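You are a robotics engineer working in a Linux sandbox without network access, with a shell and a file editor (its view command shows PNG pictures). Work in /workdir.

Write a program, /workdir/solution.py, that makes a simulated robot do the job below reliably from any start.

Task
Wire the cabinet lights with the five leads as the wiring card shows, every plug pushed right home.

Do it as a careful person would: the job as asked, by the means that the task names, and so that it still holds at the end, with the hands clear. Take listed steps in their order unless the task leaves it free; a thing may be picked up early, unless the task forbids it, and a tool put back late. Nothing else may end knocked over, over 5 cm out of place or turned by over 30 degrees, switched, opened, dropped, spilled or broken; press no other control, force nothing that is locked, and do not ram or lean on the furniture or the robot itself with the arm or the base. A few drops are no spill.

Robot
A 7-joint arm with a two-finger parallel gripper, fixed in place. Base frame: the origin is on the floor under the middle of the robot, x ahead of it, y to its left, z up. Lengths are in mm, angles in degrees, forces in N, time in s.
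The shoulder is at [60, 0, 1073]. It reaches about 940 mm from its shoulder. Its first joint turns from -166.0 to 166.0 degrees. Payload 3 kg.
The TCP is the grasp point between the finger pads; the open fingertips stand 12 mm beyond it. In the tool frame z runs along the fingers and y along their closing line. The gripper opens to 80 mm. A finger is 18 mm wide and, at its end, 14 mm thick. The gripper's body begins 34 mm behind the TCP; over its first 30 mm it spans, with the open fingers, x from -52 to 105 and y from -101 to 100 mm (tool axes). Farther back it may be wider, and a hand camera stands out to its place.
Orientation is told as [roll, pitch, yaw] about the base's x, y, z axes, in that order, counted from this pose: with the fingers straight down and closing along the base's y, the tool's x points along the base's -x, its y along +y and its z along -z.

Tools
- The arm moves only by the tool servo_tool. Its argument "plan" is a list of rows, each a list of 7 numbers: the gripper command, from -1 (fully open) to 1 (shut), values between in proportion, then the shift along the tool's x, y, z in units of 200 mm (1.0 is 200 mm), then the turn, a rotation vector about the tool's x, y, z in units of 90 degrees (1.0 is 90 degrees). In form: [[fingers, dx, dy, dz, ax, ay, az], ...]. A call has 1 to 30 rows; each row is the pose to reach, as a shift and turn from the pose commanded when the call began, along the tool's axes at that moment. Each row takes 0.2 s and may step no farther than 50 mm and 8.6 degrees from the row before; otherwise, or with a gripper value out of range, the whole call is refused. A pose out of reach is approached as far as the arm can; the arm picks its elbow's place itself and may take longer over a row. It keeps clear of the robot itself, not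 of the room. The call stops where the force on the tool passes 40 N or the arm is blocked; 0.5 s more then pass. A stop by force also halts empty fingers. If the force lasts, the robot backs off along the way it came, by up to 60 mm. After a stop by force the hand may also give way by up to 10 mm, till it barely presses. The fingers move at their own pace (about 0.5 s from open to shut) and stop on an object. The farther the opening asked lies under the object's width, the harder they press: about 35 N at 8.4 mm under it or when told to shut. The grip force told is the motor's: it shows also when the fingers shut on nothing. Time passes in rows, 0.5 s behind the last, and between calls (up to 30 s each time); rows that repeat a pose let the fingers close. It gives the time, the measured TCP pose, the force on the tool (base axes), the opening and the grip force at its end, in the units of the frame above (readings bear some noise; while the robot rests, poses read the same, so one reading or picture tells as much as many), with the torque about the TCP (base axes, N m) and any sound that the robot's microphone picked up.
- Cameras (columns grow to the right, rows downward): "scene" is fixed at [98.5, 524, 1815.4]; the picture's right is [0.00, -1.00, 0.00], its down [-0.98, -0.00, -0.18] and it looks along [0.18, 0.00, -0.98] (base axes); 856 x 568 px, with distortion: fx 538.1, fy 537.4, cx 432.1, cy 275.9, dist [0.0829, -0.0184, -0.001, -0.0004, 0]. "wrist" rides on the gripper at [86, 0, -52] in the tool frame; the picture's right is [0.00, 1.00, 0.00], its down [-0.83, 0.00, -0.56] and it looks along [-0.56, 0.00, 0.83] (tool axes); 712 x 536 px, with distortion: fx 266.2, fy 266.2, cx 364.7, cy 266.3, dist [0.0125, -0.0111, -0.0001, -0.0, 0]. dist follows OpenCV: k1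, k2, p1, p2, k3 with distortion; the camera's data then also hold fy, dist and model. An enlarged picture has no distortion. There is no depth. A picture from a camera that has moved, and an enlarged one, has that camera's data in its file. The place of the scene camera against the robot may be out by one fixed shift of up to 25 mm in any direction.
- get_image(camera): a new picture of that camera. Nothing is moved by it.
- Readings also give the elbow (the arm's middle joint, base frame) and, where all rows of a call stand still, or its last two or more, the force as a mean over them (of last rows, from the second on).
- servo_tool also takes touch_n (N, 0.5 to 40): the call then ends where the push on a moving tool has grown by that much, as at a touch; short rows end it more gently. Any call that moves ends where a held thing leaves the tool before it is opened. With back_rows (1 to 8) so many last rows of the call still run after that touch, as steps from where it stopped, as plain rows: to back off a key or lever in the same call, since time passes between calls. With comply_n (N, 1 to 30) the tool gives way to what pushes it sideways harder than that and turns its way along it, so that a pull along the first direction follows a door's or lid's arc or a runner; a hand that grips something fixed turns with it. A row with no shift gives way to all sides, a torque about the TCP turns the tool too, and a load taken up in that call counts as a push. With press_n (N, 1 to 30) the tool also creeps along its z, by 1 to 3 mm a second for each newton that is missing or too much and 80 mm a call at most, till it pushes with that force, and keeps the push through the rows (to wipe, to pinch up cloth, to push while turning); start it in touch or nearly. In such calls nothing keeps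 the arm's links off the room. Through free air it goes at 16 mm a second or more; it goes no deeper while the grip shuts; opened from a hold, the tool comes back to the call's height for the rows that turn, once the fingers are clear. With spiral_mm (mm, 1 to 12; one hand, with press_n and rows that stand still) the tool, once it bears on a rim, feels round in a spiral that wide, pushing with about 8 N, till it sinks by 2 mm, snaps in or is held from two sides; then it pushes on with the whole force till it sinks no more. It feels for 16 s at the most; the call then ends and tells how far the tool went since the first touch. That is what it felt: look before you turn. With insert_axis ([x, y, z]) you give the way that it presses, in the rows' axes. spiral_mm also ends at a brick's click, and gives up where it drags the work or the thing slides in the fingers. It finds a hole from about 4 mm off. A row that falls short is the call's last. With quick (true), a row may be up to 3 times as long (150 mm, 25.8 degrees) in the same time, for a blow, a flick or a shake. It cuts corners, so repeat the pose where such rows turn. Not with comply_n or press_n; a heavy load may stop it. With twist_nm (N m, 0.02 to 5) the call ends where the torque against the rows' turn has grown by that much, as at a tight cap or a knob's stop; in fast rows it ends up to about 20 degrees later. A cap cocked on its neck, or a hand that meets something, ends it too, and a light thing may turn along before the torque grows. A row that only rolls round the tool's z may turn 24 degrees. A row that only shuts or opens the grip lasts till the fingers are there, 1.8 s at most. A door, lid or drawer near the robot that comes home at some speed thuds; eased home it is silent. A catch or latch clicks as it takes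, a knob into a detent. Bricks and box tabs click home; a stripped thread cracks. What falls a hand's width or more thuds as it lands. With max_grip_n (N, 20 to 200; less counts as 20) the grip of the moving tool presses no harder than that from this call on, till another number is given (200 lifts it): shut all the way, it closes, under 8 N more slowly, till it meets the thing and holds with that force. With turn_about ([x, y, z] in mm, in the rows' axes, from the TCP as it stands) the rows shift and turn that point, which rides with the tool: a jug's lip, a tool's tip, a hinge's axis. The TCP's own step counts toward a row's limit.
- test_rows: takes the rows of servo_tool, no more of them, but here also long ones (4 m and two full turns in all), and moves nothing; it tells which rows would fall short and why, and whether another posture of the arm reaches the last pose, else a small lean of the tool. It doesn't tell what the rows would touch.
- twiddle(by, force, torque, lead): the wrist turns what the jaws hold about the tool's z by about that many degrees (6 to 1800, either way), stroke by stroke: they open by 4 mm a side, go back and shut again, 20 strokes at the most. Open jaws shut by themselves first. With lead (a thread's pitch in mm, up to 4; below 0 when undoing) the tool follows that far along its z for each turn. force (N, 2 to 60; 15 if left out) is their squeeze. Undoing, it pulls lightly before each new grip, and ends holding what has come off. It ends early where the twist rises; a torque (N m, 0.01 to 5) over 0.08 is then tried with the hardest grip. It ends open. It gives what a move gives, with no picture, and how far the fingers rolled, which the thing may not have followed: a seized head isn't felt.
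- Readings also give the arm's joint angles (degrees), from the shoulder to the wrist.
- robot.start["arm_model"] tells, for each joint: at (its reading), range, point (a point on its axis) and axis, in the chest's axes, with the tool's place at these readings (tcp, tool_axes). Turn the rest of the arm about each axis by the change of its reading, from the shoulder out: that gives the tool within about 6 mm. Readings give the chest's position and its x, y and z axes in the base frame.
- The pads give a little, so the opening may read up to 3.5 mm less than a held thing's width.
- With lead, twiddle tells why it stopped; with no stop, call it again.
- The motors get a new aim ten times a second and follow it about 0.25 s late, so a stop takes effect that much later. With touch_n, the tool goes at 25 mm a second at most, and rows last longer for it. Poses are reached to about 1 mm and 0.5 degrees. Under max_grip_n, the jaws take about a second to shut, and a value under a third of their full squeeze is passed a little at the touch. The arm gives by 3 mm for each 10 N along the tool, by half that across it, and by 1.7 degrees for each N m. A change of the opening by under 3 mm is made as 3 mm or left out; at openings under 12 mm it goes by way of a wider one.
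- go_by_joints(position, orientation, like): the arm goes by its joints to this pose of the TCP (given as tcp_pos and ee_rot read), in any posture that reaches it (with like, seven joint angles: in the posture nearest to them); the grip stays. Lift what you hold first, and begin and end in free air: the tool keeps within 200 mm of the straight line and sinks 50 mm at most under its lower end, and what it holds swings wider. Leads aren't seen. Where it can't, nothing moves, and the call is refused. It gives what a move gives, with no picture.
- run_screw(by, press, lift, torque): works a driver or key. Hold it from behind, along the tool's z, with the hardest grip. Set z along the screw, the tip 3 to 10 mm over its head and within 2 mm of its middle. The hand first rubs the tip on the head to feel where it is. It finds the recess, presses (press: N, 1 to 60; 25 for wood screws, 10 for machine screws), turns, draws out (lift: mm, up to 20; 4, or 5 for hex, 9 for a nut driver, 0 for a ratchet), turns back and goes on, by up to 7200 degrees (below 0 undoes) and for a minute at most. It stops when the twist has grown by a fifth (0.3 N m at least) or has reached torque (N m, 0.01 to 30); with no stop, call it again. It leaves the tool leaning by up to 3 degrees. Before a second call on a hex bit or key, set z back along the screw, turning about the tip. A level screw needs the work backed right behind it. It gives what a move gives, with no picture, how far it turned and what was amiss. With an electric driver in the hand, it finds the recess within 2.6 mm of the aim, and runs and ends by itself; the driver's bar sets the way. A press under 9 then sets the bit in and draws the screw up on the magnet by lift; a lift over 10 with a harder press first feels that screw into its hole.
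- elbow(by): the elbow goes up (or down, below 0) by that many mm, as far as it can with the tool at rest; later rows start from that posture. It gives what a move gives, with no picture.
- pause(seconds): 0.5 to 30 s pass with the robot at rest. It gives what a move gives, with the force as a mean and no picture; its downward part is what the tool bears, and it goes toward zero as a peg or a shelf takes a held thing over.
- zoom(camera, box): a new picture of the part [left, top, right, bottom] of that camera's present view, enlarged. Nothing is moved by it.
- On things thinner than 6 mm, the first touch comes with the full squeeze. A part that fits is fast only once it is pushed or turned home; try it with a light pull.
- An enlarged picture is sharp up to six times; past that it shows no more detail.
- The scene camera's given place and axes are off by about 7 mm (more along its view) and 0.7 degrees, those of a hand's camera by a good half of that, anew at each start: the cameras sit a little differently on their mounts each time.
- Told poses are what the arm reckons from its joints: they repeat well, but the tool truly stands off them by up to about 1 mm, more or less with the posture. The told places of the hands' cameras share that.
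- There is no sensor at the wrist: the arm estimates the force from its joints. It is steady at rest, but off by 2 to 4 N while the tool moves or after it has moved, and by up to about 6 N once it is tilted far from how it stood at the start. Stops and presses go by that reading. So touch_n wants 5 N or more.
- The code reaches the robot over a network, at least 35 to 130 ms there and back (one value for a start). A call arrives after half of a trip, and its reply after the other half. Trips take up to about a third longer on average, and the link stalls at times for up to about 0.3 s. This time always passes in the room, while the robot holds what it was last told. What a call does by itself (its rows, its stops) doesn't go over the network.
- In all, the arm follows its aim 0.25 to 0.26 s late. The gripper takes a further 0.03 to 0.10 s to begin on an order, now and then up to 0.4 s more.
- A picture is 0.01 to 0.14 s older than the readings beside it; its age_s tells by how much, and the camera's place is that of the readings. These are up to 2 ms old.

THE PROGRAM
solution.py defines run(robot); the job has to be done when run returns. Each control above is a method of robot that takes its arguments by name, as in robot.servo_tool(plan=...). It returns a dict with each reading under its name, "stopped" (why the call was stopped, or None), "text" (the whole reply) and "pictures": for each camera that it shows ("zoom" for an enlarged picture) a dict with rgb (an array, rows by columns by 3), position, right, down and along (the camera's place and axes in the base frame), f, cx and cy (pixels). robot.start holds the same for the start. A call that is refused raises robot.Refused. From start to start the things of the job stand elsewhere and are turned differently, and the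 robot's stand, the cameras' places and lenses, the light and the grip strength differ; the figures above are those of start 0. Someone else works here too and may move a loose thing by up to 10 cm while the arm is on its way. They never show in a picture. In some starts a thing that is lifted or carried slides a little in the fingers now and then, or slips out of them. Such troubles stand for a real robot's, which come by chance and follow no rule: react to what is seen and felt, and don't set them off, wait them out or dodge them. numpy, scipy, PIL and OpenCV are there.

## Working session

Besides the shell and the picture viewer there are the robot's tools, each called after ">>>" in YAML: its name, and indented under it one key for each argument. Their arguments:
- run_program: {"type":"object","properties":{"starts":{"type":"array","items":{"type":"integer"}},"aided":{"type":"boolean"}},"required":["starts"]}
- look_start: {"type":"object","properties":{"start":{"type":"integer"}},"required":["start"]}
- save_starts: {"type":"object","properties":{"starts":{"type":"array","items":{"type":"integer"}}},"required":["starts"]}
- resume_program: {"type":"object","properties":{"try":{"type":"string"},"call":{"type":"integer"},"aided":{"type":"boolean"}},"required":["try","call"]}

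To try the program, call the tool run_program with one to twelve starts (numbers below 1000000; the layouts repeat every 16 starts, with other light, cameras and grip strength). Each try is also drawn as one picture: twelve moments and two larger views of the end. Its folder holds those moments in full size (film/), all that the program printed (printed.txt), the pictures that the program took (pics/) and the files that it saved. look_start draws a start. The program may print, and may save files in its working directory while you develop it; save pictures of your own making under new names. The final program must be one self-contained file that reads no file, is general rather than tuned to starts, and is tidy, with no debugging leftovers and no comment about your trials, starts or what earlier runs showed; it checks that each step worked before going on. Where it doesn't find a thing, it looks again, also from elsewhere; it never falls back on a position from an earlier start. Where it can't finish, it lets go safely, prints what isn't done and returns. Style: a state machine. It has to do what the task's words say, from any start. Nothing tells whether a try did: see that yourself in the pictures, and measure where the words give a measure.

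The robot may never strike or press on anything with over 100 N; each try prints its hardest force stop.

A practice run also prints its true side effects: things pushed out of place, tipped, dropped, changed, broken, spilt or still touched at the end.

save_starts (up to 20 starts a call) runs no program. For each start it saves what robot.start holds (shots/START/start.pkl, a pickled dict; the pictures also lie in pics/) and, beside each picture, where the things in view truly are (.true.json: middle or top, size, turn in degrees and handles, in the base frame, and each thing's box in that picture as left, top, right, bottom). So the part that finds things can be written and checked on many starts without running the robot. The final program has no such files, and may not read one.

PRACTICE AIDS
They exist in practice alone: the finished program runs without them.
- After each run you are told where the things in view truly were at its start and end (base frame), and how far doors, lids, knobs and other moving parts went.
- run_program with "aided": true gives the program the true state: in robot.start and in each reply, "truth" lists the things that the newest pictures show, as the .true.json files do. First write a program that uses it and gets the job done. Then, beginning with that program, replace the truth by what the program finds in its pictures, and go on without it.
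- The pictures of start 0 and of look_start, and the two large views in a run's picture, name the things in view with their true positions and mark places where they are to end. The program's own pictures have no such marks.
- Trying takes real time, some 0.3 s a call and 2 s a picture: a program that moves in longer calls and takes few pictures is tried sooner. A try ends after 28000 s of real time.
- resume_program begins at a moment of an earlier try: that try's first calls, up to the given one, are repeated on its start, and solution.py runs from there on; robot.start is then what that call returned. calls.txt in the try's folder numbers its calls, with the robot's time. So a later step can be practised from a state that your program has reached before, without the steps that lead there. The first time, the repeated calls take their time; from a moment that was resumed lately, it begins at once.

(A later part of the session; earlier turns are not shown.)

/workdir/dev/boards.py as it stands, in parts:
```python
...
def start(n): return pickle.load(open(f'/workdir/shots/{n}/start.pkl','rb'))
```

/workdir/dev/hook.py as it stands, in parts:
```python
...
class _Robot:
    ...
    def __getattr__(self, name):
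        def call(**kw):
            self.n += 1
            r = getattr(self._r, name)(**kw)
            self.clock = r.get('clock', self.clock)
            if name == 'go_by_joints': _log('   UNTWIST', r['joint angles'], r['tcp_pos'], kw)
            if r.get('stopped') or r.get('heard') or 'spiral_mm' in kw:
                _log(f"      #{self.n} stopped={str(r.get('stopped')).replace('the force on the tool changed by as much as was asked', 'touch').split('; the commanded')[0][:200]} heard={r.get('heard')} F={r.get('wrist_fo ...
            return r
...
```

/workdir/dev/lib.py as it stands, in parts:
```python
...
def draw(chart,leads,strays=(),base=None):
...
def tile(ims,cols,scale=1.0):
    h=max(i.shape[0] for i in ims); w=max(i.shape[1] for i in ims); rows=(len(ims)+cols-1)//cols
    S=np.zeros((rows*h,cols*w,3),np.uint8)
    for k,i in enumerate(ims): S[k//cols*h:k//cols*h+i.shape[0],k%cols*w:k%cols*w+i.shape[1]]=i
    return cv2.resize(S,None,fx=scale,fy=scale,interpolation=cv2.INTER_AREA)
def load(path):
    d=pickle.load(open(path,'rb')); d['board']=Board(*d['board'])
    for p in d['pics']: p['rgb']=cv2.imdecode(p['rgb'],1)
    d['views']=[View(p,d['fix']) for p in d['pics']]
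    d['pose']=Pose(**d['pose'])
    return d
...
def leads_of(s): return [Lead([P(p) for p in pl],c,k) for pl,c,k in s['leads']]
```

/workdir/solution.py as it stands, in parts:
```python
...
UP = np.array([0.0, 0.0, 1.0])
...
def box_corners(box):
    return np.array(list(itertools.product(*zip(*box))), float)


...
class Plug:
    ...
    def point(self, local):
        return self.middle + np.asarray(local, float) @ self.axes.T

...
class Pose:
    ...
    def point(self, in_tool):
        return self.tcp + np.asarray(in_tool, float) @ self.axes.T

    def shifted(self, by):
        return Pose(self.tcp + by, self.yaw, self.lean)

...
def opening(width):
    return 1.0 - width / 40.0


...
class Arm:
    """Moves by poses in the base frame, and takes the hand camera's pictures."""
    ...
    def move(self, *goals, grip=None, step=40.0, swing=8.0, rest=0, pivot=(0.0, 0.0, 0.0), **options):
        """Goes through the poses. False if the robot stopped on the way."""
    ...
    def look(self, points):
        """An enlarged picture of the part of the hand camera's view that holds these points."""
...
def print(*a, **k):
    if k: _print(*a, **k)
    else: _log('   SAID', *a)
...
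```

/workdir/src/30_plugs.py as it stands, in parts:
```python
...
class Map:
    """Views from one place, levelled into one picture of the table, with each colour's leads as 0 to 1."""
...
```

>>> run_program:
  starts: [200,192004,192005,192007,192011,192012,192014,192015]

```text
start 200: the program ran to its end; ended at 714 s after 394 calls; force stops 0; side effects: none; picture: runs/026_start200/film.png
truly, at the start (base frame, mm): red lead middle [88.0, 662.0, 743.0]; red plug middle [151.0, 633.0, 747.0], turned -139.0 degrees; red plug middle [107.0, 595.0, 747.0], turned -139.0 degrees; blue lead middle [247.0, 479.0, 743.0]; blue plug middle [314.0, 457.0, 747.0], turned -133.0 degrees; blue plug middle [274.0, 415.0, 747.0], turned -133.0 degrees; white lead middle [335.0, 496.0, 743.0]; white plug middle [414.0, 435.0, 747.0], turned -141.0 degrees; white plug middle [369.0, 398.0, 747.0], turned -141.0 degrees; white lead middle [452.0, 283.0, 743.0]; white plug middle [554.0, 290.0, 747.0], turned -103.0 degrees; white plug middle [541.0, 233.0, 747.0], turned -103.0 degrees; white lead middle [691.0, 190.0, 743.0]; white plug middle [793.0, 197.0, 747.0], turned -103.0 degrees; white plug middle [780.0, 141.0, 747.0], turned -103.0 degrees
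truly, at the end (base frame, mm): red lead middle [283.0, 573.0, 767.0]; red plug middle [298.0, 645.0, 773.0], turned -45.0 degrees; red plug middle [355.0, 588.0, 773.0], turned -45.0 degrees; blue lead middle [365.0, 490.0, 766.0]; blue plug middle [383.0, 560.0, 773.0], turned -45.0 degrees; blue plug middle [435.0, 508.0, 773.0], turned -45.0 degrees; white lead middle [447.0, 369.0, 756.0]; white plug middle [462.0, 481.0, 773.0], turned -45.0 degrees; white plug middle [570.0, 372.0, 773.0], turned -45.0 degrees; white lead middle [517.0, 317.0, 754.0]; white plug middle [489.0, 454.0, 773.0], turned -43.0 degrees; white plug middle [627.0, 316.0, 773.0], turned -45.0 degrees; white lead middle [548.0, 292.0, 758.0]; white plug middle [515.0, 427.0, 773.0], turned -44.0 degrees; white plug middle [684.0, 259.0, 773.0], turned -45.0 degrees
seated 10 surveys 19 recover 5 real 1025

start 192004: the program ran to its end; ended at 1238 s after 720 calls; force stops 14, the hardest at 65 N; side effects: none; picture: runs/026_start192004/film.png
truly, at the start (base frame, mm): red lead middle [38.0, 768.0, 743.0]; red plug middle [105.0, 751.0, 747.0], turned -129.0 degrees; red plug middle [69.0, 706.0, 747.0], turned -129.0 degrees; blue lead middle [204.0, 566.0, 743.0]; blue plug middle [273.0, 569.0, 747.0], turned -112.0 degrees; blue plug middle [252.0, 515.0, 747.0], turned -112.0 degrees; white lead middle [326.0, 593.0, 743.0]; white plug middle [403.0, 525.0, 747.0], turned -148.0 degrees; white plug middle [354.0, 495.0, 747.0], turned -148.0 degrees; white lead middle [341.0, 387.0, 743.0]; white plug middle [443.0, 389.0, 747.0], turned -105.0 degrees; white plug middle [428.0, 333.0, 747.0], turned -105.0 degrees; white lead middle [721.0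, 312.0, 743.0]; white plug middle [822.0, 292.0, 747.0], turned -155.0 degrees; white plug middle [769.0, 268.0, 747.0], turned -155.0 degrees
truly, at the end (base frame, mm): red lead middle [254.0, 707.0, 759.0]; red plug middle [319.0, 694.0, 773.0], turned -45.0 degrees; red plug middle [263.0, 751.0, 773.0], turned -45.0 degrees; blue lead middle [350.0, 587.0, 769.0]; blue plug middle [348.0, 665.0, 773.0], turned -42.0 degrees; blue plug middle [399.0, 614.0, 773.0], turned -45.0 degrees; white lead middle [418.0, 469.0, 767.0]; white plug middle [426.0, 587.0, 773.0], turned -45.0 degrees; white plug middle [535.0, 478.0, 773.0], turned -45.0 degrees; white lead middle [547.0, 431.0, 770.0]; white plug middle [648.0, 365.0, 773.0], turned 135.0 degrees; white plug middle [435.0, 500.0, 748.0], turned -166.0 degrees; white lead middle [566.0, 355.0, 761.0]; white plug middle [650.0, 365.0, 747.0], turned -152.0 degrees; white plug middle [592.0, 422.0, 773.0], turned -45.0 degrees
seated 8 surveys 50 recover 31 real 2413

start 192005: the program ran to its end; ended at 765 s after 412 calls; force stops 0; side effects: none; picture: runs/026_start192005/film.png
truly, at the start (base frame, mm): red lead middle [92.0, 773.0, 743.0]; red plug middle [160.0, 759.0, 747.0], turned -126.0 degrees; red plug middle [126.0, 712.0, 747.0], turned -126.0 degrees; blue lead middle [182.0, 570.0, 743.0]; blue plug middle [250.0, 556.0, 747.0], turned -127.0 degrees; blue plug middle [215.0, 509.0, 747.0], turned -127.0 degrees; white lead middle [283.0, 633.0, 743.0]; white plug middle [381.0, 605.0, 747.0], turned -123.0 degrees; white plug middle [349.0, 556.0, 747.0], turned -123.0 degrees; white lead middle [364.0, 393.0, 743.0]; white plug middle [465.0, 411.0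, 747.0], turned -96.0 degrees; white plug middle [458.0, 354.0, 747.0], turned -96.0 degrees; white lead middle [716.0, 286.0, 743.0]; white plug middle [799.0, 218.0, 747.0], turned -168.0 degrees; white plug middle [742.0, 206.0, 747.0], turned -168.0 degrees
truly, at the end (base frame, mm): red lead middle [296.0, 648.0, 769.0]; red plug middle [298.0, 715.0, 773.0], turned -45.0 degrees; red plug middle [355.0, 659.0, 773.0], turned -45.0 degrees; blue lead middle [377.0, 565.0, 768.0]; blue plug middle [383.0, 630.0, 773.0], turned -45.0 degrees; blue plug middle [435.0, 579.0, 773.0], turned -45.0 degrees; white lead middle [452.0, 434.0, 756.0]; white plug middle [462.0, 552.0, 773.0], turned -45.0 degrees; white plug middle [570.0, 443.0, 773.0], turned -46.0 degrees; white lead middle [508.0, 389.0, 755.0]; white plug middle [489.0, 524.0, 773.0], turned -42.0 degrees; white plug middle [627.0, 386.0, 773.0], turned -45.0 degrees; white lead middle [552.0, 360.0, 762.0]; white plug middle [515.0, 498.0, 773.0], turned -45.0 degrees; white plug middle [683.0, 330.0, 773.0], turned -46.0 degrees
seated 10 surveys 21 recover 5 real 1095

start 192007: the program ran to its end; ended at 1548 s after 890 calls; force stops 0; side effects: none; picture: runs/026_start192007/film.png
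truly, at the start (base frame, mm): red lead middle [59.0, 559.0, 743.0]; red plug middle [128.0, 552.0, 747.0], turned -121.0 degrees; red plug middle [98.0, 502.0, 747.0], turned -121.0 degrees; blue lead middle [153.0, 376.0, 743.0]; blue plug middle [220.0, 358.0, 747.0], turned -130.0 degrees; blue plug middle [183.0, 313.0, 747.0], turned -130.0 degrees; white lead middle [305.0, 460.0, 743.0]; white plug middle [374.0, 381.0, 747.0], turned -161.0 degrees; white plug middle [319.0, 362.0, 747.0], turned -161.0 degrees; white lead middle [435.0, 248.0, 743.0]; white plug middle [503.0, 172.0, 747.0], turned -155.0 degrees; white plug middle [450.0, 147.0, 747.0], turned -155.0 degrees; white lead middle [476.0, 26.0, 743.0]; white plug middle [578.0, 32.0, 747.0], turned -103.0 degrees; white plug middle [564.0, -25.0, 747.0], turned -103.0 degrees
truly, at the end (base frame, mm): red lead middle [262.0, 471.0, 770.0]; red plug middle [263.0, 538.0, 773.0], turned -44.0 degrees; red plug middle [319.0, 482.0, 773.0], turned -45.0 degrees; blue lead middle [329.0, 384.0, 767.0]; blue plug middle [348.0, 454.0, 773.0], turned -45.0 degrees; blue plug middle [399.0, 402.0, 773.0], turned -45.0 degrees; white lead middle [418.0, 256.0, 756.0]; white plug middle [426.0, 375.0, 773.0], turned -45.0 degrees; white plug middle [535.0, 266.0, 773.0], turned -46.0 degrees; white lead middle [461.0, 221.0, 756.0]; white plug middle [453.0, 348.0, 773.0], turned -45.0 degrees; white plug middle [591.0, 210.0, 773.0], turned -47.0 degrees; white lead middle [511.0, 187.0, 760.0]; white plug middle [480.0, 321.0, 773.0], turned -44.0 degrees; white plug middle [648.0, 153.0, 773.0], turned -45.0 degrees
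seated 10 surveys 39 recover 22 real 2108

start 192011: the program ran to its end; ended at 723 s after 394 calls; force stops 0; side effects: none; picture: runs/026_start192011/film.png
truly, at the start (base frame, mm): red lead middle [-17.0, 622.0, 743.0]; red plug middle [50.0, 636.0, 747.0], turned -103.0 degrees; red plug middle [38.0, 580.0, 747.0], turned -103.0 degrees; blue lead middle [164.0, 460.0, 743.0]; blue plug middle [234.0, 464.0, 747.0], turned -112.0 degrees; blue plug middle [213.0, 410.0, 747.0], turned -112.0 degrees; white lead middle [254.0, 512.0, 743.0]; white plug middle [344.0, 463.0, 747.0], turned -135.0 degrees; white plug middle [302.0, 422.0, 747.0], turned -135.0 degrees; white lead middle [379.0, 321.0, 743.0]; white plug middle [477.0, 295.0, 747.0], turned -122.0 degrees; white plug middle [447.0, 245.0, 747.0], turned -122.0 degrees; white lead middle [448.0, 136.0, 743.0]; white plug middle [550.0, 140.0, 747.0], turned -105.0 degrees; white plug middle [535.0, 84.0, 747.0], turned -105.0 degrees
truly, at the end (base frame, mm): red lead middle [214.0, 572.0, 768.0]; red plug middle [228.0, 645.0, 773.0], turned -45.0 degrees; red plug middle [284.0, 588.0, 773.0], turned -45.0 degrees; blue lead middle [296.0, 490.0, 768.0]; blue plug middle [312.0, 560.0, 773.0], turned -45.0 degrees; blue plug middle [364.0, 508.0, 773.0], turned -45.0 degrees; white lead middle [400.0, 375.0, 756.0]; white plug middle [391.0, 481.0, 773.0], turned -45.0 degrees; white plug middle [500.0, 372.0, 773.0], turned -45.0 degrees; white lead middle [445.0, 320.0, 755.0]; white plug middle [418.0, 454.0, 773.0], turned -45.0 degrees; white plug middle [556.0, 316.0, 773.0], turned -45.0 degrees; white lead middle [475.0, 296.0, 758.0]; white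 plug middle [444.0, 427.0, 773.0], turned -45.0 degrees; white plug middle [613.0, 259.0, 773.0], turned -45.0 degrees
seated 10 surveys 20 recover 6 real 1086

start 192012: the program ran to its end; ended at 789 s after 435 calls; force stops 0; side effects: none; picture: runs/026_start192012/film.png
truly, at the start (base frame, mm): red lead middle [70.0, 556.0, 743.0]; red plug middle [138.0, 541.0, 747.0], turned -127.0 degrees; red plug middle [103.0, 494.0, 747.0], turned -127.0 degrees; blue lead middle [195.0, 615.0, 743.0]; blue plug middle [258.0, 584.0, 747.0], turned -141.0 degrees; blue plug middle [213.0, 548.0, 747.0], turned -141.0 degrees; white lead middle [289.0, 438.0, 743.0]; white plug middle [390.0, 429.0, 747.0], turned -112.0 degrees; white plug middle [369.0, 375.0, 747.0], turned -112.0 degrees; white lead middle [457.0, 370.0, 743.0]; white plug middle [517.0, 286.0, 747.0], turned -164.0 degrees; white plug middle [461.0, 270.0, 747.0], turned -164.0 degrees; white lead middle [533.0, 230.0, 743.0]; white plug middle [567.0, 150.0, 747.0], turned -161.0 degrees; white plug middle [512.0, 132.0, 747.0], turned -161.0 degrees
truly, at the end (base frame, mm): red lead middle [275.0, 567.0, 759.0]; red plug middle [319.0, 553.0, 773.0], turned -45.0 degrees; red plug middle [263.0, 609.0, 773.0], turned -45.0 degrees; blue lead middle [330.0, 454.0, 767.0]; blue plug middle [348.0, 524.0, 773.0], turned -45.0 degrees; blue plug middle [399.0, 473.0, 773.0], turned -45.0 degrees; white lead middle [417.0, 328.0, 756.0]; white plug middle [426.0, 446.0, 773.0], turned -45.0 degrees; white plug middle [535.0, 337.0, 773.0], turned -45.0 degrees; white lead middle [464.0, 294.0, 754.0]; white plug middle [453.0, 419.0, 773.0], turned -45.0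 degrees; white plug middle [591.0, 281.0, 773.0], turned -46.0 degrees; white lead middle [533.0, 282.0, 761.0]; white plug middle [480.0, 392.0, 773.0], turned -45.0 degrees; white plug middle [648.0, 224.0, 773.0], turned -45.0 degrees
seated 10 surveys 23 recover 10 real 1141

start 192014: the program ran to its end; ended at 707 s after 401 calls; force stops 0; side effects: none; picture: runs/026_start192014/film.png
truly, at the start (base frame, mm): red lead middle [65.0, 617.0, 743.0]; red plug middle [134.0, 617.0, 747.0], turned -115.0 degrees; red plug middle [109.0, 565.0, 747.0], turned -115.0 degrees; blue lead middle [182.0, 619.0, 743.0]; blue plug middle [240.0, 580.0, 747.0], turned -150.0 degrees; blue plug middle [190.0, 550.0, 747.0], turned -149.0 degrees; white lead middle [295.0, 437.0, 743.0]; white plug middle [387.0, 393.0, 747.0], turned -132.0 degrees; white plug middle [348.0, 351.0, 747.0], turned -132.0 degrees; white lead middle [434.0, 305.0, 743.0]; white plug middle [513.0, 240.0, 747.0], turned -146.0 degrees; white plug middle [465.0, 208.0, 747.0], turned -146.0 degrees; white lead middle [554.0, 239.0, 743.0]; white plug middle [588.0, 146.0, 747.0], turned -171.0 degrees; white plug middle [530.0, 137.0, 747.0], turned -171.0 degrees
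truly, at the end (base frame, mm): red lead middle [248.0, 538.0, 767.0]; red plug middle [263.0, 609.0, 773.0], turned -45.0 degrees; red plug middle [319.0, 553.0, 773.0], turned -45.0 degrees; blue lead middle [346.0, 462.0, 770.0]; blue plug middle [348.0, 524.0, 773.0], turned -45.0 degrees; blue plug middle [399.0, 473.0, 773.0], turned -45.0 degrees; white lead middle [416.0, 328.0, 756.0]; white plug middle [426.0, 446.0, 773.0], turned -45.0 degrees; white plug middle [535.0, 337.0, 773.0], turned -46.0 degrees; white lead middle [461.0, 296.0, 755.0]; white plug middle [453.0, 419.0, 773.0], turned -45.0 degrees; white plug middle [591.0, 281.0, 773.0], turned -46.0 degrees; white lead middle [527.0, 276.0, 763.0]; white plug middle [480.0, 392.0, 773.0], turned -45.0 degrees; white plug middle [648.0, 224.0, 773.0], turned 74.0 degrees
seated 10 surveys 19 recover 5 real 1075

start 192015: the program ran to its end; ended at 649 s after 358 calls; force stops 0; side effects: none; picture: runs/026_start192015/film.png
truly, at the start (base frame, mm): red lead middle [59.0, 550.0, 743.0]; red plug middle [128.0, 546.0, 747.0], turned -118.0 degrees; red plug middle [100.0, 494.0, 747.0], turned -118.0 degrees; blue lead middle [250.0, 512.0, 743.0]; blue plug middle [313.0, 483.0, 747.0], turned -139.0 degrees; blue plug middle [269.0, 445.0, 747.0], turned -139.0 degrees; white lead middle [331.0, 441.0, 743.0]; white plug middle [417.0, 394.0, 747.0], turned -128.0 degrees; white plug middle [381.0, 348.0, 747.0], turned -128.0 degrees; white lead middle [357.0, 267.0, 743.0]; white plug middle [439.0, 206.0, 747.0], turned -143.0 degrees; white plug middle [392.0, 172.0, 747.0], turned -143.0 degrees; white lead middle [481.0, 161.0, 743.0]; white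 plug middle [539.0, 108.0, 747.0], turned -122.0 degrees; white plug middle [508.0, 59.0, 747.0], turned -122.0 degrees
truly, at the end (base frame, mm): red lead middle [248.0, 538.0, 767.0]; red plug middle [263.0, 609.0, 773.0], turned -45.0 degrees; red plug middle [319.0, 553.0, 773.0], turned -45.0 degrees; blue lead middle [329.0, 454.0, 767.0]; blue plug middle [348.0, 525.0, 773.0], turned -45.0 degrees; blue plug middle [399.0, 473.0, 773.0], turned -45.0 degrees; white lead middle [413.0, 333.0, 756.0]; white plug middle [426.0, 446.0, 773.0], turned -45.0 degrees; white plug middle [535.0, 337.0, 773.0], turned -45.0 degrees; white lead middle [462.0, 291.0, 759.0]; white plug middle [453.0, 419.0, 773.0], turned -44.0 degrees; white plug middle [592.0, 280.0, 773.0], turned -45.0 degrees; white lead middle [510.0, 263.0, 757.0]; white plug middle [480.0, 392.0, 773.0], turned -45.0 degrees; white plug middle [648.0, 224.0, 773.0], turned -45.0 degrees
seated 10 surveys 17 recover 5 real 904
```

```bash
cd /workdir && grep -n "REPAIR\|SAID\|NOCLICK\|passed its\|TUG\|step \|gap" runs/026_start192004/log.txt | cut -c1-175 | sed 's/(the readings are from after the stop)//; s/the force on the tool//'
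```

```text
13:   step w[384.0, -139.3, -26.0] h30 d0 s0.90 -> splitter C [[377.0, -115.0, 1.0]] c26.1
29:   gap splitter C 0.3
37:   step w[415.7, -186.8, -26.0] h11 d0 s0.89 -> light C [] c0.0
45:   SAID carry: carrying: INJECTED slip
54:   TUG white [[424.0, -96.0, 0.0], [424.0, -156.0, 0.0]] c1.7
66:   step w[447.4, -112.6, -26.0] h34 d0 s0.92 -> light C [] c0.0
83:   gap light C 0.6
90:   step w[258.4, -72.0, -26.0] h-11 d0 s0.85 -> splitter A [] c24.0
107:   gap splitter A 0.2
114:   step w[245.5, -129.4, -26.0] h-4 d0 s0.89 -> light A [] c0.0
122:   SAID carry: carrying: INJECTED slip
130:   step w[364.2, -41.4, -26.0] h60 d-0 s0.84 -> light A [] c0.0
147:   gap light A 0.2
153:   step b[134.7, -133.4, -26.0] h26 d0 s0.87 -> dimmer OUT [[120.0, -115.0, 1.0]] c20.8
169:   gap dimmer OUT 0.0
175:   step b[203.9, -160.1, -26.0] h-15 d0 s0.80 -> splitter IN [] c0.0
183:   SAID carry: carrying: INJECTED slip
190:   TUG blue [[190.0, -59.0, 0.0], [160.0, -149.0, -50.0]] c2.8
199:   step b[196.1, -136.4, -26.0] h4 d0 s0.87 -> splitter IN [] c0.0
215:   gap splitter IN 0.0
220:   step w[698.6, 5.1, -26.0] h-19 d0 s0.68 -> light B [[679.6, -62.0, 0.2], [605.0, -115.0, 0.5]] c19.7
237:   gap light B 0.6
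242:   step w[634.4, -48.3, -26.0] h-34 d0 s0.68 -> splitter B [[607.3, -62.0, 0.1]] c0.7
250:   SAID carry: carrying: INJECTED slip
256:   TUG white [[532.0, -68.0, 0.0], [532.0, -158.0, 0.0]] c3.4
262:      #280 stopped=stopped in row 6:  passed its limit at 53 N  heard=None F=[1.8, 1.6, -7.3] w=12.6
263:   TROUBLE survey Trouble('rising: stopped in row 6:  passed its limit at 53 N ; the commanded pose is now the m
264:   SAID survey: rising: stopped in row 6:  passed its limit at 53 N ; the commanded pose is now the measured one
267:      #281 stopped=stopped in row 3:  passed its limit at 47 N  heard=None F=[2.8, 3.3, -8.9] w=12.6
268:   TROUBLE survey Trouble('rising: stopped in row 3:  passed its limit at 47 N ; the commanded pose is now the m
269:   SAID survey: rising: stopped in row 3:  passed its limit at 47 N ; the commanded pose is now the measured one
272:      #282 stopped=stopped in row 3:  passed its limit at 41 N  heard=None F=[2.2, 3.6, -9.4] w=12.6
273:   TROUBLE survey Trouble('rising: stopped in row 3:  passed its limit at 41 N ; the commanded pose is now the m
274:   SAID survey: rising: stopped in row 3:  passed its limit at 41 N ; the commanded pose is now the measured one
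277:      #284 stopped=stopped in row 2:  passed its limit at 64 N  heard=None F=[0.2, 3.5, -11.2] w=12.9
278:   TROUBLE survey Trouble('crossing the table: stopped in row 2:  passed its limit at 64 N ; the commanded pose 
279:   SAID survey: crossing the table: stopped in row 2:  passed its limit at 64 N ; the commanded pose is now the 
282:      #285 stopped=stopped in row 2:  passed its limit at 46 N  heard=None F=[3.9, 5.9, -17.8] w=13.3
283:   TROUBLE survey Trouble('rising: stopped in row 2:  passed its limit at 46 N ; the commanded pose is now the m
284:   SAID survey: rising: stopped in row 2:  passed its limit at 46 N ; the commanded pose is now the measured one
287:      #286 stopped=stopped in row 2:  passed its limit at 46 N  heard=None F=[7.3, 6.6, -18.9] w=13.6
288:   TROUBLE survey Trouble('rising: stopped in row 2:  passed its limit at 46 N ; the commanded pose is now the m
289:   SAID survey: rising: stopped in row 2:  passed its limit at 46 N ; the commanded pose is now the measured one
292:      #287 stopped=stopped in row 2:  passed its limit at 42 N  heard=None F=[5.6, 4.9, -16.5] w=13.3
293:   TROUBLE survey Trouble('rising: stopped in row 2:  passed its limit at 42 N ; the commanded pose is now the m
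294:   SAID survey: rising: stopped in row 2:  passed its limit at 42 N ; the commanded pose is now the measured one
297:      #288 stopped=stopped in row 2:  passed its limit at 44 N  heard=None F=[5.2, 3.3, -13.5] w=26.2
298:   TROUBLE survey Trouble('rising: stopped in row 2:  passed its limit at 44 N ; the commanded pose is now the m
299:   SAID survey: rising: stopped in row 2:  passed its limit at 44 N ; the commanded pose is now the measured one
303:      #290 stopped=stopped in row 10:  passed its limit at 65 N  heard=None F=[3.7, 4.0, -16.4] w=12.9
304:   TROUBLE survey Trouble('crossing the table: stopped in row 10:  passed its limit at 65 N ; the commanded pose
305:   SAID survey: crossing the table: stopped in row 10:  passed its limit at 65 N ; the commanded pose is now the
308:      #292 stopped=stopped in row 3:  passed its limit at 65 N  heard=None F=[4.5, 4.7, -18.2] w=12.9
309:   TROUBLE survey Trouble('crossing the table: stopped in row 3:  passed its limit at 65 N ; the commanded pose 
310:   SAID survey: crossing the table: stopped in row 3:  passed its limit at 65 N ; the commanded pose is now the 
313:      #294 stopped=stopped in row 3:  passed its limit at 49 N  heard=None F=[4.7, 3.2, -19.2] w=12.9
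314:   TROUBLE survey Trouble('crossing the table: stopped in row 3:  passed its limit at 49 N ; the commanded pose 
315:   SAID survey: crossing the table: stopped in row 3:  passed its limit at 49 N ; the commanded pose is now the 
318:      #296 stopped=stopped in row 3:  passed its limit at 59 N  heard=None F=[4.6, 3.7, -20.7] w=12.9
319:   TROUBLE survey Trouble('crossing the table: stopped in row 3:  passed its limit at 59 N ; the commanded pose 
320:   SAID survey: crossing the table: stopped in row 3:  passed its limit at 59 N ; the commanded pose is now the 
323:      #298 stopped=stopped in row 3:  passed its limit at 49 N  heard=None F=[4.7, 3.8, -21.1] w=12.9
324:   TROUBLE survey Trouble('crossing the table: stopped in row 3:  passed its limit at 49 N ; the commanded pose 
325:   SAID survey: crossing the table: stopped in row 3:  passed its limit at 49 N ; the commanded pose is now the 
328:      #300 stopped=stopped in row 3:  passed its limit at 49 N  heard=pop F=[4.4, 1.0, 2.6] w=12.9
329:   TROUBLE survey Trouble('crossing the table: stopped in row 3:  passed its limit at 49 N ; the commanded pose 
330:   SAID survey: crossing the table: stopped in row 3:  passed its limit at 49 N ; the commanded pose is now the 
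340:   gap splitter C inf
341:   gap light A 0.1
349:   gap light C inf
358:   gap splitter A 0.3
359:   gap splitter IN 0.0
361:   TUG white [[496.0, -121.0, 0.0], [496.0, -181.0, -50.0]] c2.7
365:   SAID tug: the cable is not where it was
374:   TUG white [[499.0, -52.0, 0.0], [619.0, -142.0, 0.0]] c2.8
378:   SAID tug: the cable is not where it was
386:   TUG white [[509.0, -132.0, 0.0], [449.0, -162.0, -50.0]] c9.8
391:   SAID tug: coming down: stopped in row 6:  changed by as much as was asked; the commanded pose now lies on the row's line, as far along as the tool 
400:   TUG white [[494.0, -123.0, 0.0], [434.0, -153.0, -50.0]] c11.4
405:   SAID tug: coming down: stopped in row 5:  changed by as much as was asked; the commanded pose now lies on the row's line, as far along as the tool 
414:   gap dimmer OUT 0.0
415:   gap splitter IN 0.0
417:   TUG white [[529.0, -133.0, 0.0], [499.0, -133.0, 0.0]] c13.9
421:   SAID tug: the cable is not where it was
429:   TUG white [[505.0, -136.0, 0.0], [445.0, -166.0, -50.0]] c12.0
433:   SAID tug: the cable is not where it was
442:   TUG white [[287.0, -54.0, 0.0], [317.0, -114.0, -50.0]] c9.8
446:   SAID tug: the cable is not where it was
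455:   TUG white [[283.0, -90.0, 0.0], [343.0, -90.0, 0.0]] c14.4
459:   SAID tug: the cable is not where it was
468:   TUG white [[267.0, -82.0, 0.0], [87.0, -202.0, -50.0]] c6.1
472:   SAID tug: the cable is not where it was
481:   TUG white [[303.0, -55.0, 0.0], [303.0, -145.0, 0.0]] c11.3
485:   SAID tug: the cable is not where it was
495:   step r[-115.8, -125.2, -26.0] h8 d0 s0.82 -> driver OUT [[-70.0, -115.0, 1.0]] c21.8
509:   SAID enter: nearing the socket: stopped in row 3:  changed by as much as was asked; the commanded pose now lies on the row's line, as far along as 
518:   step w[29.5, -129.1, -26.0] h-97 d0 s0.87 -> light C [[475.0, -190.0, 0.5]] c18.2
534:   gap light C 0.7
543:   TUG white [[255.0, -51.0, 0.0], [345.0, -81.0, 0.0]] c5.1
548:   SAID tug: the fingers closed to 0.0 mm
557:   TUG white [[318.0, -53.0, 0.0], [348.0, -83.0, 0.0]] c6.6
568:   step w[273.2, -63.2, -26.0] h139 d-0 s0.88 -> splitter C [] c0.0
576:   SAID carry: carrying: INJECTED slip
585:   TUG white [[291.0, -73.0, 0.0], [351.0, -73.0, 0.0]] c2.0
596:   step r[-3.8, -80.0, -26.0] h71 d-0 s0.89 -> dimmer IN [[10.0, -115.0, 1.0]] c0.9
612:   gap dimmer IN 0.0
619:   step r[141.6, -164.1, -26.0] h-19 d0 s0.84 -> driver OUT [] c0.0
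635:   gap driver OUT 0.0
642:   REPAIR stuck -> survey False
649:   REPAIR stuck -> choose False
652:   REPAIR stuck -> finish False
654:   SAID not done: splitter B has no plug
655:   SAID not done: splitter C has no plug
```

```bash
cd /workdir && grep -n "REPAIR\|SAID\|NOCLICK\|passed its\|TUG\|step " runs/026_start192007/log.txt | cut -c1-150; cat dev/surv.py
```

```text
13:   step w[410.7, -156.1, -26.0] h-19 d0 s0.93 -> light B [[395.0, -190.0, 1.0]] c16.3
46:   step w[410.7, -53.2, -26.0] h94 d-0 s0.90 -> splitter B [] c0.0
54:   SAID carry: carrying: INJECTED slip
63:   step w[317.7, -23.5, -26.0] h120 d-0 s0.80 -> splitter B [] c1.6
87:   step w[582.9, -147.3, -26.0] h30 d0 s0.91 -> splitter C [[447.0, -115.0, 0.0]] c14.5
110:   step w[529.4, -171.0, -26.0] h-4 d0 s0.93 -> light C [] c0.0
118:   SAID carry: carrying: INJECTED slip
128:   TUG white [[136.0, -256.0, 0.0], [286.0, -166.0, -50.0]] c14.6
132:   SAID tug: the cable is not where it was
142:   TUG white [[137.0, -256.0, 0.0], [287.0, -166.0, -50.0]] c17.6
146:   SAID tug: the cable is not where it was
156:   TUG white [[137.0, -256.0, 0.0], [287.0, -166.0, -50.0]] c20.6
160:   SAID tug: the cable is not where it was
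170:   TUG white [[132.0, -256.0, 0.0], [282.0, -166.0, -50.0]] c23.1
174:   SAID tug: the cable is not where it was
184:   TUG white [[132.0, -256.0, 0.0], [282.0, -166.0, -50.0]] c26.1
188:   SAID tug: the cable is not where it was
198:   TUG white [[137.0, -256.0, 0.0], [287.0, -166.0, -50.0]] c29.6
202:   SAID tug: the cable is not where it was
212:   step w[189.6, -44.7, -26.0] h-26 d0 s0.86 -> splitter A [[165.6, -62.0, 0.0], [301.0, -115.0, 0.0]] c14.4
237:   step w[222.7, -187.8, -26.0] h-38 d0 s0.87 -> light A [] c0.0
268:   TUG white [[131.0, -256.0, 0.0], [251.0, -166.0, -50.0]] c32.1
272:   SAID tug: the cable is not where it was
280:   TUG white [[132.0, -256.0, 0.0], [222.0, -166.0, -50.0]] c35.1
284:   SAID tug: the cable is not where it was
293:   TUG white [[139.0, -256.0, 0.0], [229.0, -136.0, 0.0]] c38.6
297:   SAID tug: the cable is not where it was
306:   TUG white [[411.0, -131.0, 0.0], [381.0, -191.0, -50.0]] c16.6
319:   TUG white [[138.0, -256.0, 0.0], [228.0, -136.0, 0.0]] c41.6
323:   SAID tug: the cable is not where it was
332:   TUG white [[132.0, -256.0, 0.0], [252.0, -136.0, 0.0]] c44.1
336:   SAID tug: the cable is not where it was
345:   TUG blue [[59.0, -174.0, 0.0], [-1.0, -114.0, 0.0]] c1.5
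356:   step b[38.7, -114.6, -26.0] h4 d0 s0.84 -> dimmer OUT [[50.0, -115.0, 1.0]] c7.7
364:   SAID carry: carrying: INJECTED slip
373:   step b[67.4, -105.7, -26.0] h41 d0 s0.90 -> dimmer OUT [[120.0, -115.0, 1.0]] c6.4
397:   step b[197.0, -179.9, -26.0] h-30 d0 s0.82 -> splitter IN [] c0.0
419:   TUG white [[411.0, -134.0, 0.0], [411.0, -164.0, -50.0]] c17.3
425:   SAID tug: the fingers closed to 0.0 mm
432:   TUG white [[397.0, -153.0, 0.0], [337.0, -183.0, -50.0]] c20.5
438:   SAID tug: the fingers closed to 0.0 mm
445:   TUG white [[410.0, -147.0, 0.0], [410.0, -177.0, -50.0]] c15.2
455:   TUG white [[388.0, -166.0, 0.0], [358.0, -196.0, -50.0]] c6.0
463:   step w[457.2, -105.7, -26.0] h45 d-0 s0.93 -> light C [] c3.4
471:   SAID carry: carrying: INJECTED slip
477:   TUG white [[372.0, -173.0, 0.0], [432.0, -143.0, -50.0]] c7.3
485:   step w[524.5, -38.4, -26.0] h49 d-0 s0.93 -> light C [] c0.7
505:   step r[-104.8, -98.7, -26.0] h15 d0 s0.87 -> driver OUT [] c4.2
525:   step r[61.4, -175.9, -26.0] h-30 d0 s0.85 -> dimmer IN [] c0.0
533:   SAID carry: carrying: INJECTED slip
538:   step r[89.1, -153.2, -26.0] h-41 d0 s0.83 -> dimmer IN [] c0.0
552:   depth -4.1 False F [-0.0, 0.1, 1.2] MISSED NOCLICK
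560:   depth -6.5 False F [0.5, -1.5, 1.6] MISSED NOCLICK
569:   depth -3.2 False F [-0.4, 0.4, 0.6] MISSED NOCLICK
578:   depth -3.3 False F [-0.4, 0.2, 0.7] MISSED NOCLICK
581:   SAID back_out: the pin does not go in
586:   step r[67.3, -77.0, -26.0] h86 d-0 s0.88 -> dimmer IN [] c0.0
599:   depth -13.2 False F [-0.8, 1.2, 0.1] MISSED NOCLICK
608:   depth -8.1 False F [0.2, -0.4, 0.7] MISSED NOCLICK
617:   depth -17.8 False F [-0.2, -0.2, 0.1] MISSED NOCLICK
626:   depth -21.9 False F [-0.6, -0.3, 0.4] MISSED NOCLICK
629:   SAID back_out: the pin does not go in
634:   step r[69.3, -78.0, -26.0] h86 d-0 s0.88 -> dimmer IN [] c0.0
648:   depth -8.2 False F [-0.1, 1.1, -0.4] MISSED NOCLICK
657:   depth -8.3 False F [-0.9, -0.1, -0.5] MISSED NOCLICK
666:   depth -5.3 False F [-0.5, 0.5, 0.0] MISSED NOCLICK
676:   depth -14.7 False F [0.4, -0.4, -0.1] MISSED NOCLICK
679:   SAID back_out: the pin does not go in
684:   TUG red [[54.0, -109.0, 0.0], [54.0, -139.0, 0.0]] c1.7
689:   SAID tug: the fingers closed to 0.0 mm
694:   TUG red [[52.0, -108.0, 0.0], [52.0, -138.0, 0.0]] c4.7
701:   step r[84.2, -106.7, -26.0] h26 d0 s0.82 -> dimmer IN [] c0.0
"""surv.py run_dir [i,j,..|all] [scale] [plain] : the surveys of a run as one sheet"""
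from lib import *
d=glob.glob('/workdir/runs/'+sys.argv[1])[0]
fs=sorted(glob.glob(d+'/*_survey.pkl'))
if len(sys.argv)>2 and sys.argv[2]!='all': fs=[fs[int(k)] for k in sys.argv[2].split(',')]
scale=float(sys.argv[3]) if len(sys.argv)>3 else 0.62
ims=[]
for f in fs:
    s=load(f); ch=Map(s['views'][:2],s['board'],(-250,-310),(800,80),1.0)
    im=draw(ch,leads_of(s)) if len(sys.argv)<5 else draw(ch,[])
    im=im[30:370].copy()
    cv2.putText(im,str(s['n']),(5,30),0,1,(0,255,255),2); ims.append(im)
cv2.imwrite('/workdir/dev/a.png',tile(ims,3 if scale<0.7 else 2 if scale<1 else 1,scale))
```

```bash
cd /workdir && sed -n 238,268p runs/026_start192004/log.txt | cut -c1-200; ls runs/026_start192004/*.pkl | sed -n 48,66p | tr '\n' ' '; ls runs/026_start192004/film; cd dev; cat > t34.py <<'E'
from lib import *
R='/workdir/runs/026_start192004/'
ims=[]
fs=sorted(glob.glob(R+'*_survey.pkl'))
for f in [f for f in fs if 255<=int(f.split('/')[-1][:4])<=312]:
    s=load(f); ch=Map(s['views'][:2],s['board'],(150,-260),(720,70),0.7)
    im=draw(ch,leads_of(s)); cv2.putText(im,f.split('/')[-1],(5,20),0,0.7,(0,255,255),2); ims.append(im)
s=load(sorted(glob.glob(R+'027*_tug.pkl'))[0]); ims.append(s['views'][0].rgb[...,::-1])
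cv2.imwrite('a.png',tile(ims,2))
E
python3 t34.py
```

```text
#246 t=447 [35.0, 42.0, 4.0, 96.0, -4.0, 42.0, -4.0] survey
   lead c4 L165 r[-114.6, -123.5, -26.0] h8 d0 s0.86 | r[-107.7, -181.9, -26.0] h8 d0 s0.84
   lead c19 L312 w[634.4, -48.3, -26.0] h-34 d0 s0.68 | w[465.0, -13.0, 0.0] h90 d-0 s1.00 [light B]
#251 t=452 choose
   step w[634.4, -48.3, -26.0] h-34 d0 s0.68 -> splitter B [[607.3, -62.0, 0.1]] c0.7
#251 t=452 approach
   plug w[634.9, -49.6, -26.0] h-35 d0 s1.00
#256 t=462 [34.0, 46.0, -12.0, 94.0, 13.0, 42.0, 96.0] pick
   shut 13.3 30.0 [0.9, 0.9, 2.2] t 466.5
   width 13.3 yaw -80 lean [0.0, 0.0, 0.0]
#260 t=466 carry
   TROUBLE carry Trouble('carrying: INJECTED slip')
   SAID carry: carrying: INJECTED slip
#263 t=477 recover
#265 t=480 [36.0, 34.0, -3.0, 106.0, 3.0, 40.0, 65.0] survey
   lead c4 L165 r[-114.6, -124.5, -26.0] h8 d0 s0.87 | r[-107.7, -181.9, -26.0] h8 d0 s0.86
   lead c27 L321 w[465.0, -13.0, 0.0] h90 d-0 s1.00 [light B] | w[536.4, -36.4, -26.0] h154 d-0 s0.57
#269 t=484 choose
   TUG white [[532.0, -68.0, 0.0], [532.0, -158.0, 0.0]] c3.4
#269 t=484 tug
   cable ([0.3, 1.2, 0.0], 0.0)
   shut 2.1 18.5 [0.6, 0.0, 3.2] t 496.4
      #276 stopped=stopped in row 3: touch heard=None F=[4.2, 1.9, 0.4] w=2.1
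#279 t=502 [32.0, 38.0, -0.0, 110.0, 0.0, 31.0, 45.0] survey
      #280 stopped=stopped in row 6: the force on the tool passed its limit at 53 N (the readings are from after the stop) heard=None F=[1.8, 1.6, -7.3] w=12.6
   TROUBLE survey Trouble('rising: stopped in row 6: the force on the tool passed its limit at 53 N (the readings are from after the stop); the commanded pose is now the measured one')
   SAID survey: rising: stopped in row 6: the force on the tool passed its limit at 53 N (the readings are from after the stop); the commanded pose is now the measured one
#280 t=505 recover
#280 t=505 [32.0, 33.0, -0.0, 109.0, -0.0, 38.0, 45.0] survey
      #281 stopped=stopped in row 3: the force on the tool passed its limit at 47 N (the readings are from after the stop) heard=None F=[2.8, 3.3, -8.9] w=12.6
   TROUBLE survey Trouble('rising: stopped in row 3: the force on the tool passed its limit at 47 N (the readings are from after the stop); the commanded pose is now the measured one')
runs/026_start192004/0246_release.pkl runs/026_start192004/0251_survey.pkl runs/026_start192004/0256_approach.pkl runs/026_start192004/0260_pick.pkl runs/026_start192004/0269_survey.pkl runs/026_start192004/0279_tug.pkl runs/026_start192004/0313_survey.pkl runs/026_start192004/0316_inspect.pkl runs/026_start192004/0328_survey.pkl runs/026_start192004/0331_inspect.pkl runs/026_start192004/0343_survey.pkl runs/026_start192004/0346_inspect.pkl runs/026_start192004/0349_tug.pkl runs/026_start192004/0361_survey.pkl runs/026_start192004/0364_tug.pkl runs/026_start192004/0376_survey.pkl runs/026_start192004/0381_tug.pkl runs/026_start192004/0393_survey.pkl runs/026_start192004/0398_tug.pkl 00_0s.png
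01_41s.png
02_85s.png
03_139s.png
04_199s.png
05_277s.png
06_437s.png
07_605s.png
08_789s.png
09_932s.png
10_1092s.png
11_1238s.png
```

View /workdir/dev/a.png

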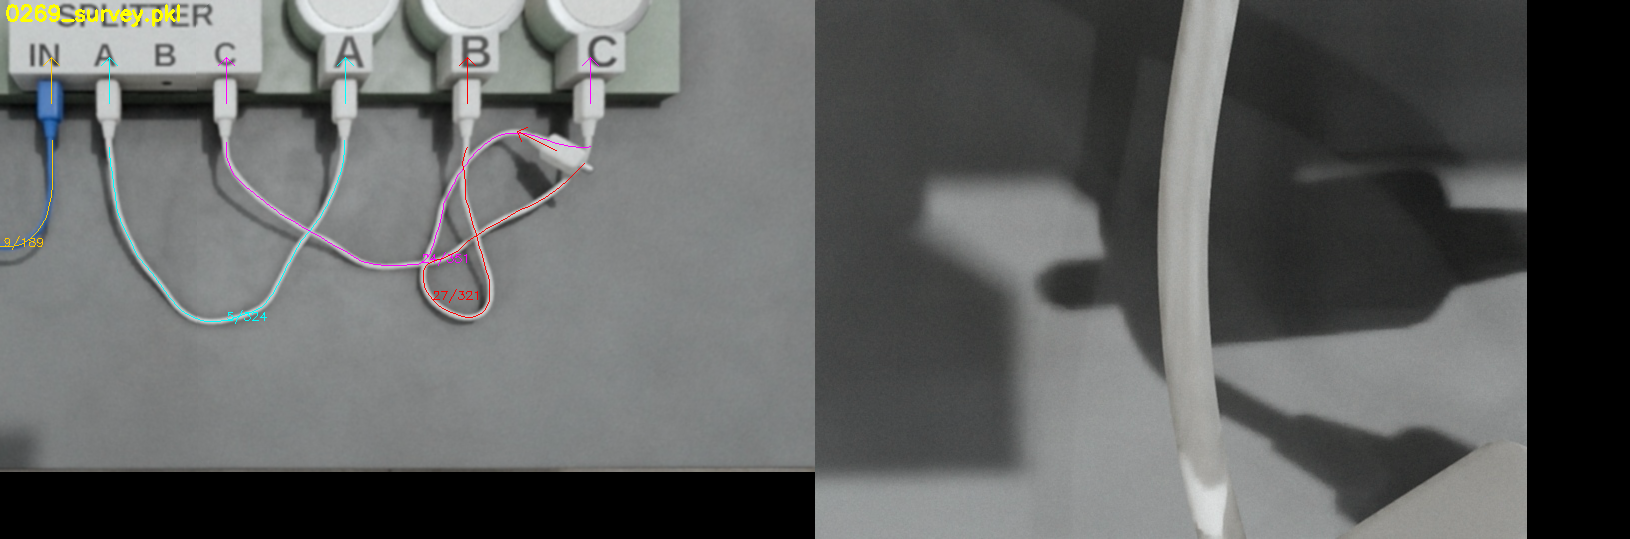

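```bash
cd /workdir && grep -ho "stopped=[^=]*heard=[a-zA-Z]*" runs/*/log.txt | sed 's/row [0-9]*/row N/; s/at [0-9]* N/at N/' | sort | uniq -c | sort -rn | cut -c1-220; sed -n 270,282p runs/026_start192004/calls.txt; sed -n 533,582p runs/026_start192007/log.txt | cut -c1-200
```

```text
    518 stopped=stopped in row N: touch heard=None
    429 stopped=None heard=snap
    425 stopped=stopped in row N: touch heard=snap
     27 stopped=stopped in row N: the force on the tool changed by as much as was asked; the commanded pos heard=None
     23 stopped=stopped in row N: it sank and bears again, or is held from two sides heard=None
     21 stopped=stopped in row N: the force on the tool passed its limit at N (the readings are from after the stop) heard=None
     14 stopped=stopped in row N: the force on the tool changed by as much as was asked; the commanded po heard=snap
     12 stopped=stopped in row N: it sank and bears again, or is held from two sides heard=snap
      8 stopped=None heard=pop
      5 stopped=None heard=None
      1 stopped=stopped in row N: the held thing left the tool heard=None
      1 stopped=stopped in row N: the force on the tool passed its limit at N (the readings are from after the stop) heard=pop
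      1 stopped=None heard=thud
270 488.5 s servo_tool
271 491.7 s servo_tool
272 491.8 s zoom
273 492.8 s servo_tool
274 494.5 s servo_tool
275 496.4 s servo_tool
276 498.0 s servo_tool
277 498.8 s servo_tool
278 500.0 s servo_tool
279 502.1 s servo_tool
280 505.0 s servo_tool
281 507.3 s servo_tool
282 509.9 s servo_tool
   SAID carry: carrying: INJECTED slip
#648 t=1124 recover
#650 t=1127 [162.0, -69.0, -97.0, 145.0, -84.0, 69.0, -98.0] survey
   lead c4 L177 r[0.0, -13.0, 0.0] h90 d-0 s1.00 [driver OUT] | r[89.1, -153.2, -26.0] h-41 d0 s0.83
#655 t=1135 choose
   step r[89.1, -153.2, -26.0] h-41 d0 s0.83 -> dimmer IN [] c0.0
#655 t=1135 approach
   plug r[91.0, -154.6, -26.0] h-40 d7 s1.00
#661 t=1146 [154.0, -82.0, -102.0, 146.0, -96.0, 77.0, -155.0] pick
   shut 12.9 44.1 [-0.2, 0.2, 1.8] t 1150.5
   width 12.9 yaw 274 lean [0.0, 0.0, 0.0]
#664 t=1150 carry
#666 t=1162 align
   held [-0.9, 0.0, 9.0] tip[-23.7, 0.0, 11.6] rot[0.0, 6.0, 0.0] s1.00 seen [-0.9, -0.2, 8.7] tip[-23.7, 0.0, 11.4] rot[0.0, 7.0, 0.0] s1.00
   width 12.9 F [-1.0, -0.3, 0.7] roll 0 hole [0.2, 0.0, -1.4]
#667 t=1162 [164.0, -88.0, -103.0, 128.0, -102.0, 76.0, 68.0] enter
      #669 stopped=stopped in row 6: touch heard=None F=[-0.7, -0.5, 2.4] w=12.9
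   depth 1.7 False F [-0.1, -0.8, 2.4]  
#669 t=1165 push
   depth -4.1 False F [-0.0, 0.1, 1.2] MISSED NOCLICK
#672 t=1170 back_out
#675 t=1174 align
   held [-0.9, -0.2, 8.7] tip[-23.7, 0.0, 11.4] rot[0.0, 7.0, 0.0] s1.00 seen [-0.9, -0.1, 8.7] tip[-23.7, 0.1, 11.3] rot[0.0, 7.0, 0.0] s1.00
   width 12.9 F [-0.8, -0.6, 0.6] roll 0 hole [0.1, 0.0, -1.1]
#676 t=1174 [164.0, -88.0, -103.0, 128.0, -103.0, 76.0, 70.0] enter
   depth 3.7 False F [0.7, -7.9, 2.0]  
#678 t=1178 push
   depth -6.5 False F [0.5, -1.5, 1.6] MISSED NOCLICK
#681 t=1182 back_out
#684 t=1186 align
   held [-0.9, -0.1, 8.7] tip[-23.7, 0.1, 11.3] rot[0.0, 7.0, 0.0] s1.00 seen [-0.9, -0.0, 8.7] tip[-23.7, 0.1, 11.3] rot[-0.0, 7.0, 0.0] s1.00
   width 12.9 F [-0.7, -1.1, 0.1] roll 0 hole [0.2, 0.0, -1.2]
#685 t=1186 [164.0, -87.0, -103.0, 129.0, -102.0, 76.0, 70.0] enter
      #688 stopped=stopped in row 3: it sank and bears again, or is held from two sides heard=None F=[-0.4, -1.1, 1.0] w=12.9
   depth 5.1 False F [0.5, -1.1, 1.0]  
#688 t=1196 push
   depth -3.2 False F [-0.4, 0.4, 0.6] MISSED NOCLICK
#691 t=1201 back_out
#694 t=1205 align
   held [-0.9, -0.0, 8.7] tip[-23.7, 0.1, 11.3] rot[-0.0, 7.0, 0.0] s1.00 seen [-0.8, 0.0, 8.7] tip[-23.6, 0.1, 11.3] rot[-0.0, 7.0, 0.0] s1.00
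   width 12.9 F [-0.1, 0.4, -0.1] roll 0 hole [0.1, 0.0, -1.2]
#695 t=1205 [164.0, -87.0, -103.0, 129.0, -102.0, 75.0, 69.0] enter
      #698 stopped=stopped in row 3: it sank and bears again, or is held from two sides heard=None F=[-0.4, 1.8, 0.4] w=12.9
   depth 5.2 False F [-1.6, 1.0, 0.4]  
#698 t=1216 push
   depth -3.3 False F [-0.4, 0.2, 0.7] MISSED NOCLICK
#701 t=1221 back_out
   TROUBLE back_out Trouble('the pin does not go in')
   SAID back_out: the pin does not go in
#704 t=1225 recover
```

```bash
cd /workdir && cat src/[1-7]*.py > solution.py && cat >> solution.py <<'E'

def run(robot):
    robot.start['pictures'] = robot.get_image(camera='wrist')['pictures']
    print({k: v for k, v in robot.start.items() if k not in ('pictures', 'arm_model', 'text')})
    arm = Arm(robot)
    def say(what):
        print(what, arm.reply['stopped'], arm.reply['tcp_pos'], arm.reply['wrist_force'], arm.reply['moment'], arm.width)
    arm.look(arm.aim.point(box_corners(((-30, -45, -20), (30, 45, 40)))))
    arm.move(arm.aim.shifted(70 * UP), step=5, touch_n=8); say('up')
    arm.look(arm.aim.point(box_corners(((-30, -45, -20), (30, 45, 40)))))
    arm.move(arm.aim.shifted(-15 * UP), step=5); say('down')
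    arm.move(grip=opening(50), rest=3); say('open')
    arm.look(arm.aim.point(box_corners(((-30, -60, -20), (30, 60, 40)))))
    arm.move(arm.aim.shifted(70 * UP), step=5, touch_n=8); say('up')
    arm.look(arm.aim.point(box_corners(((-30, -60, -20), (30, 60, 40)))))
E
```

```text
(no output)
```

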